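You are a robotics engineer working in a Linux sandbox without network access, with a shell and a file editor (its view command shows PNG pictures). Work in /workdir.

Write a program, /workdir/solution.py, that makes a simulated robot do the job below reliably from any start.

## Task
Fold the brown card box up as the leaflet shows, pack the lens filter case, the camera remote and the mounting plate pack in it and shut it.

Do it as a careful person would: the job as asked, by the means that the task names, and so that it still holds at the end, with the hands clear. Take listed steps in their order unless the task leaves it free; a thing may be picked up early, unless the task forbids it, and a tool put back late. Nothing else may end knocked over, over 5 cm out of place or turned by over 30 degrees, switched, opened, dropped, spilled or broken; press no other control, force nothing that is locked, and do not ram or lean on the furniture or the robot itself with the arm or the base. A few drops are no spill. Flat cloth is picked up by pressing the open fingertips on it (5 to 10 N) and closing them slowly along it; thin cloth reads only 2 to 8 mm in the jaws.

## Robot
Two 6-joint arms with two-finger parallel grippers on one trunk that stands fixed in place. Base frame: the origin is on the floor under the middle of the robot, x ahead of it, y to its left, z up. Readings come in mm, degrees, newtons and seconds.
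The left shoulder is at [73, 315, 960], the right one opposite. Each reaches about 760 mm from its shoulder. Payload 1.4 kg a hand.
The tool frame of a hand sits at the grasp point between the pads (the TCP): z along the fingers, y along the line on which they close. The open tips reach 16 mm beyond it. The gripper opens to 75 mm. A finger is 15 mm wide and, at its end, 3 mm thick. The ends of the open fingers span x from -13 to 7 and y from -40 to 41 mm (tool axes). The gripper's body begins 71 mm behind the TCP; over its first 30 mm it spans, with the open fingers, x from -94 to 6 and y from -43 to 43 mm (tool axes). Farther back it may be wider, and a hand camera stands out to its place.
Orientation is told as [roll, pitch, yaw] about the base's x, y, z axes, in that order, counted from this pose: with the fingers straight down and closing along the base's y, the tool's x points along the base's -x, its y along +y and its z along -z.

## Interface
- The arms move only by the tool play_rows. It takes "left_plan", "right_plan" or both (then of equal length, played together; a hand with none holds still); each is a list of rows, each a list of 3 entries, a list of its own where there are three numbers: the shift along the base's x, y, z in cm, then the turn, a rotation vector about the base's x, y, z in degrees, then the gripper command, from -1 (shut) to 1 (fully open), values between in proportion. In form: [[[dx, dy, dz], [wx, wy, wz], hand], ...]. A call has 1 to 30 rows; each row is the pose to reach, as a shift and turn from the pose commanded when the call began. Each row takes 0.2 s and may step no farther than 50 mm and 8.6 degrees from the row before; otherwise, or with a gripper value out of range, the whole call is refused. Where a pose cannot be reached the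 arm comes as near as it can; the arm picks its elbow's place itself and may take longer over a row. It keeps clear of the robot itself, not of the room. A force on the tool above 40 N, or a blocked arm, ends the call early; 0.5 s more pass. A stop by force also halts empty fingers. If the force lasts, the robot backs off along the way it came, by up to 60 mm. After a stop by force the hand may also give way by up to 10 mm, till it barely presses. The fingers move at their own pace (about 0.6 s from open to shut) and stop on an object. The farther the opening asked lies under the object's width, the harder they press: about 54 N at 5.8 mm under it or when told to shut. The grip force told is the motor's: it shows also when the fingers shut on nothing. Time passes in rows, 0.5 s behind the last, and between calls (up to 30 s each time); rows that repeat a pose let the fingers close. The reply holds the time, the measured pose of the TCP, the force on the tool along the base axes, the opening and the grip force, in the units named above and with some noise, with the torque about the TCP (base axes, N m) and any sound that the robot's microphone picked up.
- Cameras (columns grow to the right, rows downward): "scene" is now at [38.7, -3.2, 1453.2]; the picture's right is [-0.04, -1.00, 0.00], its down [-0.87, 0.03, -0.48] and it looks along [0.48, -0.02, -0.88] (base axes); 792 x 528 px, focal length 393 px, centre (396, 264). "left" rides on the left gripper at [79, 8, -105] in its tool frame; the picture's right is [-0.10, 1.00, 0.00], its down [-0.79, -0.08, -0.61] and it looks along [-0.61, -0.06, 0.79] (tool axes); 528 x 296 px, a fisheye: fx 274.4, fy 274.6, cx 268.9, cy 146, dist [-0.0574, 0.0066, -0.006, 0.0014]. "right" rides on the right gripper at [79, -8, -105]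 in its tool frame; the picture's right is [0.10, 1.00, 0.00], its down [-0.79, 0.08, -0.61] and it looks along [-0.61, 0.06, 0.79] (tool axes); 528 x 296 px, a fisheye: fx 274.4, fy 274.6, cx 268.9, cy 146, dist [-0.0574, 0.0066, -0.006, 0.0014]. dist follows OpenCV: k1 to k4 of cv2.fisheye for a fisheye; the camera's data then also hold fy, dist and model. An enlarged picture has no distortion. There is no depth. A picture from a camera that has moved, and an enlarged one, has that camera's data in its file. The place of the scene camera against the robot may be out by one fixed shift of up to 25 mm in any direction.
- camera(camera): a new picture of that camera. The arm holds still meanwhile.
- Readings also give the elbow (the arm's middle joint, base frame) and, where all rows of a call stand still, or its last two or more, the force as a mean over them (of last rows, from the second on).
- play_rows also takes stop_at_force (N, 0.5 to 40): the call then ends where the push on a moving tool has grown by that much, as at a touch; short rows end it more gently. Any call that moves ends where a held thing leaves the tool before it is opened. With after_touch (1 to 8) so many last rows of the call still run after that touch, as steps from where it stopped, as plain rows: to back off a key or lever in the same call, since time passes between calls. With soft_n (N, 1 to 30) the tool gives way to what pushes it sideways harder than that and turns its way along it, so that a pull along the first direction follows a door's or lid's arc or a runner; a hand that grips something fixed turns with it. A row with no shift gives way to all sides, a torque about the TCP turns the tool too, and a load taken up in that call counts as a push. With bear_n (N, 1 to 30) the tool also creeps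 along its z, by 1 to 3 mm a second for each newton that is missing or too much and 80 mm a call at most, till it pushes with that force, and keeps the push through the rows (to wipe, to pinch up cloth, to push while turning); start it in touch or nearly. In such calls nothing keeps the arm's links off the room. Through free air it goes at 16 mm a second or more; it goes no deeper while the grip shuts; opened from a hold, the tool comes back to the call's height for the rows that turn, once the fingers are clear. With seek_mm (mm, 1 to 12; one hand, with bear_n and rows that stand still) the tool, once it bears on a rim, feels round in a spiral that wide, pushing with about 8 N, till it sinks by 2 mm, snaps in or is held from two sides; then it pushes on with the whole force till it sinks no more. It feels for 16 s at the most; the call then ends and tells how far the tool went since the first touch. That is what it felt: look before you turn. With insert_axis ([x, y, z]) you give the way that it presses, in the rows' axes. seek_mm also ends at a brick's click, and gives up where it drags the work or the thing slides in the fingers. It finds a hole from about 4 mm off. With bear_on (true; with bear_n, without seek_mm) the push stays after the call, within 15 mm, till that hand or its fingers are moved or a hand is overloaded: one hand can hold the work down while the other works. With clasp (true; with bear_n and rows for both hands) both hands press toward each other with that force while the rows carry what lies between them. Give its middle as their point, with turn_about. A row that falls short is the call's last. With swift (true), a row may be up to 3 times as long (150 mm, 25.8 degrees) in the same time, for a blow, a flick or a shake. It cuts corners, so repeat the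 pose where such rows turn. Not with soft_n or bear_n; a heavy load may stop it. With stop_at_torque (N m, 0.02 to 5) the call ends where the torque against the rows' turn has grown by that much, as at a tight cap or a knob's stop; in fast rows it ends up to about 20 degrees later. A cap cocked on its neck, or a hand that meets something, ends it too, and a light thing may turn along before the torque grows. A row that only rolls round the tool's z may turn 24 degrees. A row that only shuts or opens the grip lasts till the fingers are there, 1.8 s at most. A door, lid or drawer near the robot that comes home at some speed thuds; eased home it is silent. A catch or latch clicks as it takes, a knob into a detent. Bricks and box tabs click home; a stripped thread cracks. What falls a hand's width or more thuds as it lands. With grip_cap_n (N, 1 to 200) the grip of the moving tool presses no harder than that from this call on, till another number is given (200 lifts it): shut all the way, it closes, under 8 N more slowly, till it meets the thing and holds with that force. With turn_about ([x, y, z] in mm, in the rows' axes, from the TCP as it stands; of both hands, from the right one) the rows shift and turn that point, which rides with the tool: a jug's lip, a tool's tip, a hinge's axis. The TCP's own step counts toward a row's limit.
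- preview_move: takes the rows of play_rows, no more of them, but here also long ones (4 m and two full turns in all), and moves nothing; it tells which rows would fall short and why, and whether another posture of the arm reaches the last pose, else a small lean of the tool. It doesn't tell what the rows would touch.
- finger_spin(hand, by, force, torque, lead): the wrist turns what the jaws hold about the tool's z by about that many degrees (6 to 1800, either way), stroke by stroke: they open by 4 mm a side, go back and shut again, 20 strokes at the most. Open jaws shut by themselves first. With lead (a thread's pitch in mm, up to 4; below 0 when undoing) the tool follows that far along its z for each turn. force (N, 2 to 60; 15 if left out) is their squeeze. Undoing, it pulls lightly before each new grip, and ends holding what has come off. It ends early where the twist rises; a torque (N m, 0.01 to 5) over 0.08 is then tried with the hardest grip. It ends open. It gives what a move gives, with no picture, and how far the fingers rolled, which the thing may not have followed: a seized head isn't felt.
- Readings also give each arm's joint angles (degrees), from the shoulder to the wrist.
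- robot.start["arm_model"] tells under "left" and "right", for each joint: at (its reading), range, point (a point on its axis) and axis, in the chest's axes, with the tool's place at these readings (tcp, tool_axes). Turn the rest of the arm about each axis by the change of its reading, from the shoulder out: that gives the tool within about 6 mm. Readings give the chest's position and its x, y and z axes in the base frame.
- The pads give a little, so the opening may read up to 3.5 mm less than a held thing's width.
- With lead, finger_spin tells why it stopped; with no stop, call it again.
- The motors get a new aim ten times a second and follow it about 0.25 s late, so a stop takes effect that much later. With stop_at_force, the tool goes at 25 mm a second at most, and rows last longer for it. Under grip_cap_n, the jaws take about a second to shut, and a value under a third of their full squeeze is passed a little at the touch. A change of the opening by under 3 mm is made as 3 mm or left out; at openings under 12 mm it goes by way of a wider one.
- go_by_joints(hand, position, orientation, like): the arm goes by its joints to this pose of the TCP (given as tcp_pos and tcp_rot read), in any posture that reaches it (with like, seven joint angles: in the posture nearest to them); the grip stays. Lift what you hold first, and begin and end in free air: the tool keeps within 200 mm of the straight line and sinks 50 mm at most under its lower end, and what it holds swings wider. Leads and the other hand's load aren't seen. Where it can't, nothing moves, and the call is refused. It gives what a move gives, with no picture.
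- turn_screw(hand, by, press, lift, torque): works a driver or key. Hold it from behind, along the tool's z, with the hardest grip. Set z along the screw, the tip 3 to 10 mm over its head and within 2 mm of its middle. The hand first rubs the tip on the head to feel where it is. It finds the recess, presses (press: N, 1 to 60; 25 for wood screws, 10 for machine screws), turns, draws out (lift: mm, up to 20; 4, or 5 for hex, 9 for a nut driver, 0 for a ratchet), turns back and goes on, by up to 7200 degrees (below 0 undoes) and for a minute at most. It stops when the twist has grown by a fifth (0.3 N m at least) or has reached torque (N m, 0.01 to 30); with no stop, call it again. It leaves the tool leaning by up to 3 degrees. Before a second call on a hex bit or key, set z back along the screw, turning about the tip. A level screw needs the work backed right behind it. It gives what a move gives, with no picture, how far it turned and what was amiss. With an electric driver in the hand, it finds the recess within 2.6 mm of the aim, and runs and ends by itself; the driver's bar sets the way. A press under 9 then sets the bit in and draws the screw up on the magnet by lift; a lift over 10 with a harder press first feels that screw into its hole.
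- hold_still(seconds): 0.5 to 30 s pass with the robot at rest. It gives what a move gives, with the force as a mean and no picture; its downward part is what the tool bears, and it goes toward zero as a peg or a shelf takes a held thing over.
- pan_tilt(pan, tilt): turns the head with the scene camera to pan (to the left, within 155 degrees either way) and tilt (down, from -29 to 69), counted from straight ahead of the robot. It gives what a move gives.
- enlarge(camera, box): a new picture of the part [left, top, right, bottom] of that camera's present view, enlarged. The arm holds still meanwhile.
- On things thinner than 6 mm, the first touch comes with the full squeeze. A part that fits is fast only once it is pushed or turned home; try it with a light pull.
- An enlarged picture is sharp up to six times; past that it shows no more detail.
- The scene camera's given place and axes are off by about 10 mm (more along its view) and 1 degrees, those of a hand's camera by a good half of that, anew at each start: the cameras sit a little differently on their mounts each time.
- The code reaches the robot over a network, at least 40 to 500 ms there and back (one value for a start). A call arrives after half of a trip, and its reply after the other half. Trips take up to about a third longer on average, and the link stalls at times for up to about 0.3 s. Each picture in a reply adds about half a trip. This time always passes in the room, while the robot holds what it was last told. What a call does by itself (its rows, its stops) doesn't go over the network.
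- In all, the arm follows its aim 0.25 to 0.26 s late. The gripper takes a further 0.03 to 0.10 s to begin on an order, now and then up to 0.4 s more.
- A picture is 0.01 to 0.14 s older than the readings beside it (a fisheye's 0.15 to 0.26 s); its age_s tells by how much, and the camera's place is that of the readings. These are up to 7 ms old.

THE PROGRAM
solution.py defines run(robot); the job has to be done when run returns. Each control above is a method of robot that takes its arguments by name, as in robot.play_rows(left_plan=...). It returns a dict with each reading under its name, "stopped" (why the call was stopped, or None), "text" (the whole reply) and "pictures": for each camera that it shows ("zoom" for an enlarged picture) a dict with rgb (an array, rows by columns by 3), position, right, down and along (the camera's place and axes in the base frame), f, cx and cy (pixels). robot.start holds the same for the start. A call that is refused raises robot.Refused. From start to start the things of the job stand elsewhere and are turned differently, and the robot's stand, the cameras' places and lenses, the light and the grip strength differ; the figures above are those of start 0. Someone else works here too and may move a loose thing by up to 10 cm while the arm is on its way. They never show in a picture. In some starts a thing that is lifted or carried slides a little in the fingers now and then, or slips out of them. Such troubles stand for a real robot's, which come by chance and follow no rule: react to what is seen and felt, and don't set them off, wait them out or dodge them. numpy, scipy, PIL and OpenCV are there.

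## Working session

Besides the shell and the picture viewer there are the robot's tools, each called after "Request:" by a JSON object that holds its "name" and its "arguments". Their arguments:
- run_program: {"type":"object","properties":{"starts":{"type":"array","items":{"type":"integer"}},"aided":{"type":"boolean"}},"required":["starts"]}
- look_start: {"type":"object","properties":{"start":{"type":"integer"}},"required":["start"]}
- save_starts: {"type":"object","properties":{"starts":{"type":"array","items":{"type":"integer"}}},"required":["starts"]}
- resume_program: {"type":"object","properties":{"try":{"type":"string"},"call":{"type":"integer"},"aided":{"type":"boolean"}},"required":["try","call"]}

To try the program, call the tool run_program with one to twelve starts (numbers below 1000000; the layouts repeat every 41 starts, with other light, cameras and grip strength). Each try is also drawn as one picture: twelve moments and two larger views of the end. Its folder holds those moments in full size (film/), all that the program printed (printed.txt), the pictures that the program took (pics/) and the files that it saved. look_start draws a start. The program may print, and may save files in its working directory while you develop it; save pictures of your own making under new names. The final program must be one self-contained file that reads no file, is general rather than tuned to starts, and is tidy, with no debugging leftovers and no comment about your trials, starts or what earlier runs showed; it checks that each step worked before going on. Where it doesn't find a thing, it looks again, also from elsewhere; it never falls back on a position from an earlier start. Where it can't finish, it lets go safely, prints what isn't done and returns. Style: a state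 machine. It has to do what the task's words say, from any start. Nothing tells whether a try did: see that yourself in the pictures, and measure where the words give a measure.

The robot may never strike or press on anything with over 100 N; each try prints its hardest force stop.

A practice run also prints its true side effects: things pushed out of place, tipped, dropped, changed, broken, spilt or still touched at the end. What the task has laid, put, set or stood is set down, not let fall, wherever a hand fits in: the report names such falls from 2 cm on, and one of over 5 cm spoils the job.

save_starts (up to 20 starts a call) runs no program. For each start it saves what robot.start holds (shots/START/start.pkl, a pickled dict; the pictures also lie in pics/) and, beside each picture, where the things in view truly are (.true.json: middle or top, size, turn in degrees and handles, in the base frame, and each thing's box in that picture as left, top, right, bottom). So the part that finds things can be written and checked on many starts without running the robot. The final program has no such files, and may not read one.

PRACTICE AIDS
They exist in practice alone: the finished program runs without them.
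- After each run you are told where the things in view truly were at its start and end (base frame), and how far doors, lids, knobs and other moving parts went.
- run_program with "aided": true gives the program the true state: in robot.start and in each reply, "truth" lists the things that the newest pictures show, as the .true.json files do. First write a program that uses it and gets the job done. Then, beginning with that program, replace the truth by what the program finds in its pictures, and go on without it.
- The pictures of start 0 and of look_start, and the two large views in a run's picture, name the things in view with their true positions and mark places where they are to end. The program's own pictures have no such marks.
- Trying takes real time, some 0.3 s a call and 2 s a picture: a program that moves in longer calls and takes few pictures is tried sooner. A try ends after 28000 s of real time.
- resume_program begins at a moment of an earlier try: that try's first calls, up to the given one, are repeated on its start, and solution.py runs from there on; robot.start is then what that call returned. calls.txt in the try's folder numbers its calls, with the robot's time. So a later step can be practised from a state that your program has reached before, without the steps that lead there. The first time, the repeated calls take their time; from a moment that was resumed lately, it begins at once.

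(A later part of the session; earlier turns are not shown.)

View /workdir/view/a.png

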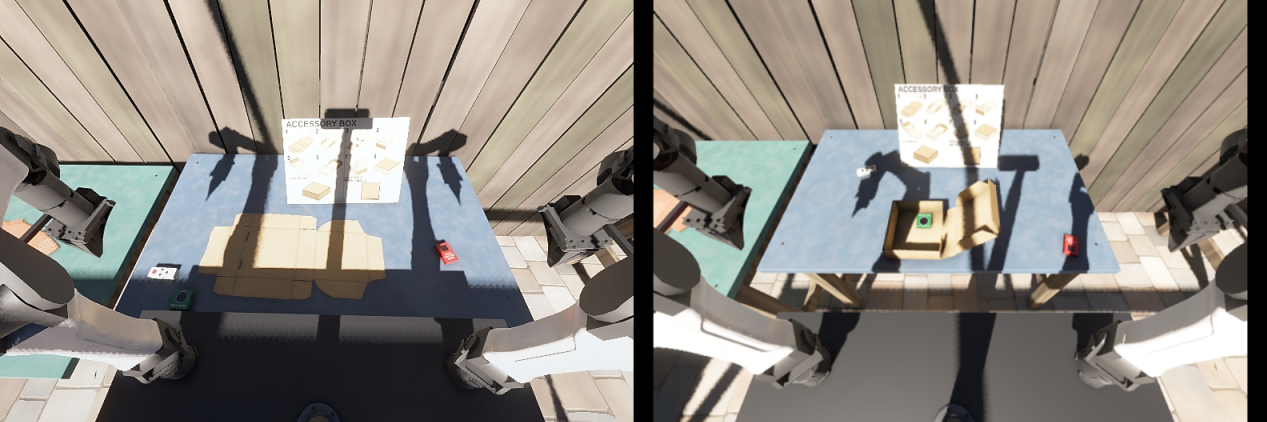

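```bash
cd /workdir && wc -l src/*.py dev/*.py && cat src/a_geometry.py src/b_rig.py
```

```text
   217 src/a_geometry.py
   274 src/b_rig.py
   105 src/c_model.py
   541 src/d_vision.py
   563 src/e_skills.py
   329 src/f_job.py
    18 dev/_resume.py
    61 dev/check.py
    25 dev/e1.py
    12 dev/e10.py
    31 dev/e11.py
     8 dev/e12.py
     7 dev/e13.py
     8 dev/e14.py
     9 dev/e15.py
     7 dev/e16.py
     6 dev/e17.py
     7 dev/e18.py
    12 dev/e19.py
    31 dev/e2.py
     8 dev/e20.py
     6 dev/e21.py
     6 dev/e22.py
    11 dev/e23.py
    11 dev/e2b.py
    11 dev/e3.py
    25 dev/e4.py
    10 dev/e5.py
     7 dev/e6.py
    23 dev/e7.py
    24 dev/e8.py
    11 dev/e9.py
    39 dev/fold1.py
   202 dev/fold10.py
    34 dev/fold2.py
    24 dev/fold3.py
    54 dev/fold4.py
    56 dev/fold5.py
    27 dev/fold6.py
   122 dev/fold7.py
   189 dev/fold8.py
   176 dev/fold9.py
    58 dev/hooks.py
   124 dev/lib0.py
   144 dev/lib1.py
    18 dev/snap.py
     8 dev/t_a.py
    17 dev/t_body.py
    20 dev/t_cal.py
    11 dev/t_drag.py
    14 dev/t_shut.py
    58 dev/truth_eyes.py
    10 dev/x1.py
  3829 total
"""Fold a card mailer box from its flat blank, pack three things in it and shut it.

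Lengths are in mm, angles in degrees, forces in N. The box frame has its origin in the middle of
the box's floor, b towards the front wall and a across it, away from the robot.
"""
import re

import cv2
import numpy as np
from scipy import ndimage, optimize
from scipy.spatial.transform import Rotation

TABLE = 740.0
HANDS = ("left", "right")


# ---------------------------------------------------------------------------------------------
# Geometry
# ---------------------------------------------------------------------------------------------

def vec(*values):
    return np.array(values, float)


UP = vec(0, 0, 1)
FINGERS_DOWN = np.diag([-1.0, 1.0, -1.0])


def sind(angle):
    return np.sin(np.radians(angle))


def cosd(angle):
    return np.cos(np.radians(angle))


def atand(y, x):
    return np.degrees(np.arctan2(y, x))


def wrap(angle, period=360):
    return (angle + period / 2) % period - period / 2


def length(v):
    return np.linalg.norm(v, axis=-1)


def unit(v):
    return v / length(v)[..., None]


def turn(axis, angle):
    """Rotation matrices about the x, y or z axis (0, 1, 2)."""
    i, j = (axis + 1) % 3, (axis + 2) % 3
    matrix = np.zeros(np.shape(angle) + (3, 3))
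    matrix[..., axis, axis] = 1
    matrix[..., i, i] = matrix[..., j, j] = cosd(angle)
    matrix[..., j, i] = sind(angle)
    matrix[..., i, j] = -sind(angle)
    return matrix


def frame(z, x):
    """Tool axes with the fingers along z and the hand's camera towards x."""
    z = unit(z)
    x = unit(x - z * (z @ x))
    return np.stack([x, np.cross(z, x), z], axis=1)


def angle_between(first, second):
    cosine = ((first * second).sum(axis=(-1, -2)) - 1) / 2
    return np.degrees(np.arccos(np.clip(cosine, -1, 1)))


def rotation(degrees):
    return Rotation.from_rotvec(degrees, degrees=True).as_matrix()


def grid(*ranges):
    """All combinations of values, one in each row."""
    return np.stack(np.meshgrid(*ranges, indexing="ij"), axis=-1).reshape(-1, len(ranges))


def outside(points, outline):
    """How far points lie outside the convex hull of an outline; negative within it."""
    hull = cv2.convexHull(np.float32(outline[:, :2]))
    flat = np.reshape(points[..., :2], (-1, 2))
    return -np.reshape([cv2.pointPolygonTest(hull, tuple(point), True) for point in flat], points.shape[:-1])


class Place:
    """A place and heading on the table."""

    def __init__(self, x, y, yaw):
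        self.x, self.y, self.yaw = float(x), float(y), float(yaw)
        self.origin = vec(x, y, TABLE)
        self.axes = turn(2, yaw)

    def point(self, a, b, z=0):
        return self.origin + self.axes @ vec(a, b, z)

    def vector(self, a, b, z=0):
        return self.axes @ vec(a, b, z)

    def world(self, points):
        return self.origin + points @ self.axes.T

    def local(self, points):
        return (points - self.origin) @ self.axes

    def shifted(self, x, y, yaw):
        return Place(self.x + x, self.y + y, self.yaw + yaw)

    def towards(self, other, share):
        x, y, _ = self.origin + share * (other.origin - self.origin)
        return Place(x, y, self.yaw + share * wrap(other.yaw - self.yaw))

    def near(self, other, distance, angle):
        return (length(self.origin - other.origin) < distance
                and abs(wrap(self.yaw - other.yaw)) < angle)


# ---------------------------------------------------------------------------------------------
# Arm model
# ---------------------------------------------------------------------------------------------

SHOULDER = {"left": vec(60, 300, 960), "right": vec(60, -300, 960)}
WRIST_TO_TOOL = vec(44, 0, 166.3)
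TIP = vec(0, 0, 16)
HAND_BODY = np.vstack([grid((6, -94), (-43, 43), [-87]), grid([100], (-25, 25), [-115])])
HAND_BALLS = np.array([(78, 0, -147), (-33, 0, -77)]), vec(36, 84)
PLATFORM = vec(-300, -425, 822), vec(150, 425, 853)
JOINT_STIFFNESS = vec(80, 80, 80, 10, 10, 10)
JOINT_FRICTION = vec(0.5, 0.9, 0.7, 0.12, 0.1, 0.05)


def inverse_kinematics(hand, position, axes):
    """Joint angles for tool poses, and the margin that is left to the arm's limits."""
    wrist = position - axes @ WRIST_TO_TOOL - SHOULDER[hand]
    j1 = atand(wrist[..., 1], wrist[..., 0])
    tool = turn(2, -j1) @ axes
    x, z = tool[..., 0], tool[..., 2]
    j5 = np.degrees(np.arcsin(np.clip(z[..., 1], -1, 1)))
    pitch = atand(-z[..., 2], z[..., 0])
    unrolled = -turn(1, pitch)[..., 2]
    j6 = atand((x * np.cross(z, unrolled)).sum(-1), (x * unrolled).sum(-1))
    out = length(wrist[..., :2]) - 20 - 74 * cosd(pitch)
    rise = wrist[..., 2] + 74 * sind(pitch)
    upper, fore = 264.0, np.hypot(245, 60)
    spare = upper + fore - np.hypot(out, rise)
    span = np.clip(np.hypot(out, rise), 20, upper + fore - 1e-6)

    def corner(side, opposite):
        return np.degrees(np.arccos((side**2 + span**2 - opposite**2) / (2 * side * span)))

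    j2 = 90 - atand(rise, out) - corner(upper, fore)
    forearm = atand(rise, out) - corner(fore, upper) - atand(60, 245)
    j3, j4 = 90 - forearm - j2, pitch + forearm
    margin = np.min([spare, 175 - j3, 88 - abs(j4), 88 - abs(j5), 118 - abs(j6)], axis=0)
    return np.stack([j1, j2, j3, j4, j5, j6], axis=-1), margin


def forward_kinematics(hand, joints):
    """The joints' places and axes, and the tool's pose."""
    links = ((2, 0, (20, 0, 0)), (1, 0, (0, 0, 264)), (1, -90, (245, 0, 60)),
             (1, 0, (74, 0, 0)), (2, 0, (0, 0, 0)), (0, 0, (0, 0, 0)))
    place = SHOULDER[hand] + 0 * joints[..., :3]
    axes, places, directions = np.eye(3), [], []
    for index, (axis, offset, link) in enumerate(links):
        axes = axes @ turn(axis, joints[..., index] + offset)
        places.append(place)
        directions.append(axes[..., axis])
        place = place + axes @ vec(*link)
    axes = axes @ turn(1, 90)
    return np.stack(places, -2), np.stack(directions, -2), place + axes @ WRIST_TO_TOOL, axes


def moved(hand, position, axes, joints, other_joints):
    """What becomes of tool poses when their joints take other angles."""
    _, _, before, before_axes = forward_kinematics(hand, joints)
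    _, _, after, after_axes = forward_kinematics(hand, other_joints)
    return position + after - before, after_axes @ np.swapaxes(before_axes, -1, -2) @ axes


def loaded(hand, position, axes, force, at):
    """The pose to command so that the soft arm, held at a pose, pushes with a force at a point."""
    joints = inverse_kinematics(hand, position, axes)[0]
    places, directions, _, _ = forward_kinematics(hand, joints)
    torque = (np.cross(directions, at[..., None, :] - places) * force[..., None, :]).sum(-1) / 1000
    return moved(hand, position, axes, joints, joints + np.degrees(torque / JOINT_STIFFNESS))


def clearance(tips, axes):
    """How far hands stay from the platform that carries the arms."""
    centres = tips[..., None, :] + HAND_BALLS[0] @ np.swapaxes(axes, -1, -2)
    return (length(centres - np.clip(centres, *PLATFORM)) - HAND_BALLS[1]).min(-1)


def strain(hand, tips, axes):
    """A cost for rows of fingertip poses: nearness to the limits, and friction felt at the tool."""
    position = tips - axes @ TIP
    joints, margin = inverse_kinematics(hand, position, axes)
    margin = np.minimum(margin, clearance(tips, axes) - 10)
    places, directions, tool, _ = forward_kinematics(hand, joints)
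    levers = np.cross(directions, tool[..., None, :] - places) / 1000
    jacobian = np.concatenate([levers, directions], axis=-1) + 1e-6 * np.eye(6)
    friction = length(abs(np.linalg.inv(jacobian)[..., :3, :]) @ JOINT_FRICTION).max(-1)
    margin = margin.min(-1)
    return np.minimum(friction, 30) + 0.3 * np.maximum(0, 20 - margin) + 5 * np.maximum(0, 3 - margin)


def sag(hand, tip, axes, force, at):
    """How far the command has to lie from a pose for that force, in degrees or their like."""
    position = tip - axes @ TIP
    commanded, commanded_axes = loaded(hand, position, axes, force, at)
    return np.maximum(length(commanded - position) / 6, angle_between(commanded_axes, axes))


# ---------------------------------------------------------------------------------------------
# Robot interface
# ---------------------------------------------------------------------------------------------

class Stuck(Exception):
    """The job cannot go on."""


class Pose:
    """A command for one hand. Parts that are None stay as they were."""

    def __init__(self, position=None, axes=None, width=None):
        self.position, self.axes, self.width = position, axes, width

    def after(self, former):
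        return Pose(former.position if self.position is None else self.position,
                    former.axes if self.axes is None else self.axes,
                    former.width if self.width is None else self.width)

    def raised(self, height, width=None):
        return Pose(self.position + UP * height, self.axes, self.width if width is None else width)


def jaws(width):
    return Pose(width=width)


def aim(hand, tip, axes, width=None, force=None, at=None):
    """The command that puts the middle of the fingertips at a point, pushing with a force."""
    position = tip - axes @ TIP
    if force is not None and np.any(force):
        position, axes = loaded(hand, position, axes, force, tip if at is None else at)
    return Pose(position, axes, width)


PARKED = {"left": Pose(vec(250, 480, 1000), FINGERS_DOWN, 75),
          "right": Pose(vec(250, -480, 1000), FINGERS_DOWN, 75)}


class Arm:
    """How the true angles of an arm's joints differ from those that its motors tell."""

    def __init__(self, hand, offsets=0.0, gains=1.0):
        self.hand, self.offsets, self.gains = hand, offsets, gains

    def true(self, pose):
        joints = inverse_kinematics(self.hand, pose.position, pose.axes)[0]
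        position, axes = moved(self.hand, pose.position, pose.axes, joints, self.gains * joints + self.offsets)
        return Pose(position, axes, pose.width)

    def told(self, pose):
        return Arm(self.hand, -self.offsets / self.gains, 1 / self.gains).true(pose)


class Rig:
    """Moves the arms to true, absolute poses.

    When the blank lies the other way round, the rig is mirrored: left and right change places in
    all that is commanded and read, and the rest of the program sees the same job as ever.
    """

    def __init__(self, robot):
        self.robot = robot
        self.reading = robot.start
        self.sign = 1
        self.sounds = ""
        self.arms = {hand: Arm(hand) for hand in HANDS}
        self.sent = {hand: self.told(hand, self.width(hand)) for hand in HANDS}

    def mirror(self):
        self.sign = -self.sign
        flip = np.diag([1.0, -1.0, 1.0])
        self.sent = {other: Pose(flip @ pose.position, flip @ pose.axes @ flip, pose.width)
                     for other, pose in zip(HANDS[::-1], map(self.sent.get, HANDS))}

    def real(self, hand):
        return hand if self.sign > 0 else HANDS[hand == "left"]

    def polar(self, v):
        return np.asarray(v, float) * (1, self.sign, 1)

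    def axial(self, v):
        return np.asarray(v, float) * (self.sign, 1, self.sign)

    def read(self, hand, name):
        return self.reading[f"{self.real(hand)}_{name}"]

    def told(self, hand, width=None):
        angles = self.axial(self.read(hand, "tcp_rot"))
        axes = Rotation.from_euler("xyz", angles, degrees=True).as_matrix() @ FINGERS_DOWN
        return Pose(self.polar(self.read(hand, "tcp_pos")), axes, width)

    def measured(self, hand, width=None):
        return self.arms[hand].true(self.told(hand, width))

    def command(self, hand):
        return self.arms[hand].true(self.sent[hand])

    def position(self, hand):
        return self.measured(hand).position

    def axes(self, hand):
        return self.measured(hand).axes

    def tip(self, hand):
        return self.position(hand) + self.axes(hand) @ TIP

    def force(self, hand):
        return self.polar(self.read(hand, "ft_force"))

    def torque(self, hand):
        return self.axial(self.read(hand, "ft_torque"))

    def width(self, hand):
        return self.read(hand, "opening")

    def squeeze(self, hand):
        return self.read(hand, "grasp_force")

    def call(self, control, **arguments):
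        reply = getattr(self.robot, control)(**arguments)
        if "left_tcp_pos" in reply:
            self.reading = reply
        self.sounds += " ".join(re.findall(r"heard: (.*)", reply["text"]))
        return reply

    def wait(self, seconds):
        self.call("hold_still", seconds=seconds)

    def travel(self, hand, pose):
        """Go through free air by the joints, or along a straight line if the robot finds no way."""
        goal = self.arms[hand].told(Pose(pose.position, pose.axes, self.sent[hand].width))
        angles = Rotation.from_matrix(goal.axes @ FINGERS_DOWN).as_euler("xyz", degrees=True)
        try:
            self.call("go_by_joints", hand=self.real(hand), position=self.polar(goal.position).tolist(),
                      orientation=self.axial(angles).tolist())
            self.sent[hand] = goal
        except self.robot.Refused:
            self.move(**{hand: [Pose(pose.position, pose.axes)]})

    def park(self, *hands):
        for hand in hands or HANDS:
            if length(self.position(hand) - PARKED[hand].position) > 30:
                self.travel(hand, PARKED[hand])

    def rows(self, paths, step, swing):
        """Cut the hands' paths into rows that the robot accepts."""
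        rows = [{hand: self.sent[hand] for hand in paths}]
        for index in range(max(map(len, paths.values()))):
            start, goal = rows[-1], {hand: path[min(index, len(path) - 1)] for hand, path in paths.items()}
            shifts = {hand: goal[hand].position - start[hand].position for hand in paths}
            turns = {hand: Rotation.from_matrix(goal[hand].axes @ start[hand].axes.T).as_rotvec()
                     for hand in paths}
            need = max(max(length(shifts[hand]) / step, np.degrees(length(turns[hand])) / swing)
                       for hand in paths)
            count = max(1, int(np.ceil(need - 1e-6)))
            for share in np.arange(1, count + 1) / count:
                rows.append({hand: Pose(start[hand].position + share * shifts[hand],
                                        Rotation.from_rotvec(share * turns[hand]).as_matrix() @ start[hand].axes,
                                        goal[hand].width) for hand in paths})
        return rows[1:]

    def encode(self, hand, pose):
        start = self.sent[hand]
        twist = Rotation.from_matrix(pose.axes @ start.axes.T).as_rotvec(degrees=True)
        return [self.polar((pose.position - start.position) / 10).tolist(), self.axial(twist).tolist(),
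                float(np.clip(pose.width / 37.5 - 1, -1, 1))]

    def move(self, step=30, swing=7, rest=0, **options):
        """Play paths (left=[...], right=[...]) and rest for some rows. False if an arm was stopped."""
        paths = {hand: [] for hand in HANDS if hand in options}
        for hand, path in paths.items():
            former = self.command(hand)
            for pose in options.pop(hand):
                former = pose.after(former)
                path.append(self.arms[hand].told(former))
        rows = self.rows(paths, step, swing)
        rows += rows[-1:] * rest
        while rows:
            batch, rows = rows[:30], rows[30:]
            plans = {f"{self.real(hand)}_plan": [self.encode(hand, row[hand]) for row in batch] for hand in paths}
            reply = self.call("play_rows", **plans, **options)
            stop = re.search(r"stopped in row (\d+)", reply["text"])
            if not stop and "out of reach" not in reply["text"]:
                self.sent.update(batch[-1])
                continue
            done = min(int(stop.group(1)), len(batch)) if stop else len(batch)
            self.sent.update({hand: self.told(hand, batch[done - 1][hand].width) for hand in paths})
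            if "left the tool" not in reply["text"]:
                return False
            rows = batch[done - 1:] + rows
            rows = self.rows({hand: [row[hand] for row in rows] for hand in paths}, 49, 8.5)
        return True

    def settle(self, hand, pose, times=1):
        """Take out the arm's droop at a pose in free air, and tell how far the command now leads."""
        for _ in range(times):
            error = pose.position - self.position(hand)
            if length(error) < 1.5:
                break
            command = self.command(hand)
            self.move(**{hand: [Pose(command.position + error, pose.axes @ self.axes(hand).T @ command.axes)]})
        return self.command(hand).position - pose.position

    def lift(self, hand, height, width=None):
        self.move(**{hand: [self.measured(hand, self.sent[hand].width).raised(height, width)]}, step=25)


class Plane:
    """A hand at work in the upright plane across a crease.

    u runs inward from the crease and z up from the table. Roll tips the hand's body inward. Side
    tells at which end of the crease the hand's camera is, and lean tips the hand that way.
    """

    def __init__(self, rig, hand, origin, inward, side=1, lean=0):
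        self.rig, self.hand, self.origin, self.inward = rig, hand, origin, inward
        self.side, self.lean = side, lean
        self.along = np.cross(UP, inward)
        self.bias = vec(0, 0, 0)
        self.level = 0.0

    def point(self, u, z):
        return self.origin + self.inward * u + UP * z

    def axes(self, roll):
        camera = self.along * self.side
        body = (UP * cosd(roll) + self.inward * sind(roll)) * cosd(self.lean) + camera * sind(self.lean)
        return frame(-body, camera)

    def pose(self, u, z, roll, width, finger=0, push=(0, 0), at=None):
        """The fingertips' middle, or a point that lies `finger` inward of it, at (u, z)."""
        axes = self.axes(roll + self.level)
        tip = self.point(u, z) + self.bias - finger * self.side * axes[:, 1]
        force = self.inward * push[0] + UP * push[1]
        return aim(self.hand, tip, axes, width, force, self.point(*((u, z) if at is None else at)))

    def span(self, inner, outer, push=(0, 0), at=None):
        """The two fingertips at the given points."""
        gap = inner - outer
        return self.pose(*(inner + outer) / 2, -atand(gap[1], gap[0]), length(gap), push=push, at=at)

    def straddle(self, u, z, roll, width, push=(0, 0)):
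        """The outer fingertip at (u, z)."""
        return self.span(vec(u, z) + width * vec(cosd(roll), -sind(roll)), vec(u, z), push)

    def where(self, finger=0):
        tip = self.rig.tip(self.hand) + finger * self.side * self.rig.axes(self.hand)[:, 1] - self.origin
        return vec(tip @ self.inward, tip[2])

    def roll(self):
        return np.degrees(np.arcsin(-self.side * self.rig.axes(self.hand)[2, 1]))

    def width(self):
        return self.rig.width(self.hand)

    def pressure_centre(self):
        """How far inward of the fingertips' middle the table's reaction acts."""
        return -1000 * (self.rig.torque(self.hand) @ self.along) / max(self.rig.force(self.hand)[2], 3)

    def go(self, *poses, **options):
        return self.rig.move(**{self.hand: poses}, **options)

    def arrive(self, above, ready, times=1):
        """Travel to one pose, go on to the next and take out the droop there."""
        self.rig.travel(self.hand, above)
        self.go(ready, rest=1, grip_cap_n=200)
        self.bias = self.bias + self.rig.settle(self.hand, ready, times)

    def keys(self, keys):
        return (np.array([self.point(u, z) for u, z, _ in keys]),
                np.array([self.axes(roll) for _, _, roll in keys]))
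```

```bash
cd /workdir && cat src/c_model.py
```

```text
# ---------------------------------------------------------------------------------------------
# The box and the things to pack
# ---------------------------------------------------------------------------------------------

HALF = 91.6
WALL = 59.0
LID = 173.0
CARD = 3.0

ITEMS = {"lens filter case": (54, 54), "camera remote": (34, 82), "mounting plate pack": (44, 66)}
ITEM_HEIGHT = 16.0


def item_corners(name, place):
    width, depth = ITEMS[name]
    return place.world(grid((-width / 2, width / 2), (-depth / 2, depth / 2), (0, ITEM_HEIGHT)))


def both_sides(points):
    """A closed outline from its half at a > 0."""
    return points + [(-a, b) for a, b in points[::-1]]


def panel_table():
    """For each panel: its parent, a point on its crease, the way inward from there, its outline."""
    panels = {
        "floor": (None, (0, 0), (0, 1), both_sides([(HALF, -HALF), (HALF, HALF)])),
        "front": ("floor", (0, HALF), (0, -1), both_sides([(HALF, HALF), (HALF, 150.6)])),
        "top": ("front", (0, 150.6), (0, -1), both_sides([(89, 150.6), (89, 157.4)])),
        "inner": ("top", (0, 157.4), (0, -1), both_sides([(88, 157.4), (86, 214.5)])),
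        "back": ("floor", (0, -HALF), (0, 1), both_sides([(HALF, -150.7), (HALF, -HALF)])),
        "lid": ("back", (0, -150.7), (0, 1), both_sides([(87.5, -323.7), (87.5, -150.7)])),
        "flap": ("lid", (0, -323.7), (0, 1), both_sides([(70.5, -374), (82.5, -323.7)])),
    }
    ear = [(94.5, 88.4), (149, 88.4), (149, 127), (137.5, 147.7), (94.5, 147.7)]
    wing = [(87, -157.4), (102, -161), (116, -174), (128, -192), (138, -212.5), (138, -296.5), (87, -316.5)]
    for name, sign in (("near", -1), ("far", 1)):
        side = [(HALF, -88.4), (150.8, -88.4), (150.8, 88.4), (HALF, 88.4)]
        panels[name] = ("floor", (sign * HALF, 0), (-sign, 0), [(sign * a, b) for a, b in side])
        panels[name + " wing"] = ("lid", (sign * 87, -255), (-sign, 0), [(sign * a, b) for a, b in wing])
        for end, way in ((" front ear", 1), (" back ear", -1)):
            panels[name + end] = (name, (sign * 120, way * 88.4), (0, -way), [(sign * a, way * b) for a, b in ear])
    return panels


PANELS = panel_table()
PARENTS = [list(PANELS).index(parent) for parent, *_ in PANELS.values() if parent]
CREASE_POINTS = np.array([(*point, 0) for _, point, _, _ in PANELS.values()], float)
CREASE_AXES = np.array([turn(2, atand(inward[1], inward[0])) for _, _, inward, _ in PANELS.values()])
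SOLIDS = np.array([[(a, b, z) for a, b in (outline * 2)[:7] for z in (-CARD / 2, CARD / 2)]
                   for *_, outline in PANELS.values()])
EARS = ("near front ear", "far front ear", "far back ear", "near back ear")
DEPTH = {"near": WALL, "far": WALL, "inner": 57, "near wing": 51, "far wing": 51, "flap": 50}
PLAY = {"near": (-55, 55), "far": (-55, 55), "inner": (-20, 20),
        "near wing": (-25, 25), "far wing": (-25, 25), "flap": (25, 45)}


class Box:
    """Where the box is and how far each panel is folded."""

    def __init__(self, place, angles=None):
        self.place = place
        self.angles = dict.fromkeys(PANELS, 0.0) | (angles or {})

    def changed(self, place=None, **angles):
        return Box(place or self.place, self.angles | angles)

    def transforms(self):
        """For each panel, the turn and shift that take it from the flat blank into the robot's frame."""
        folds = CREASE_AXES @ turn(1, vec(*map(self.angles.get, PANELS))) @ np.swapaxes(CREASE_AXES, 1, 2)
        turns, shifts = [self.place.axes], [self.place.point(0, 0, CARD / 2)]
        for parent, fold, pivot in zip(PARENTS, folds[1:], CREASE_POINTS[1:]):
            turns.append(turns[parent] @ fold)
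            shifts.append(shifts[parent] + (turns[parent] - turns[-1]) @ pivot)
        return np.array(turns), np.array(shifts)

    def solids(self):
        """The panels' corners in the robot's frame."""
        turns, shifts = self.transforms()
        return SOLIDS @ np.swapaxes(turns, 1, 2) + shifts[:, None]

    def solid(self, name):
        return self.solids()[list(PANELS).index(name)]

    def corners(self):
        return self.solids().reshape(-1, 3)


def ray(angle):
    """The direction (u, z) of a panel that is folded up by this angle."""
    return vec(-cosd(angle), sind(angle))


def on_inner_wall(fold, distance):
    """A point (u, z) on the outside of the inner wall, rolled over the upright front wall."""
    top = max(5, fold - 115)
    return vec(0, CARD / 2 + WALL) + 6.8 * ray(90 + top) + distance * ray(90 + fold) + CARD / 2 * ray(fold)


def on_lid(back, lid, distance, inside=0):
    """A point (u, z) on the lid, seen from the back wall's crease."""
    return (vec(0, CARD / 2) + WALL * ray(back) + distance * ray(back + lid)
            + inside * ray(back + lid + 90))
```

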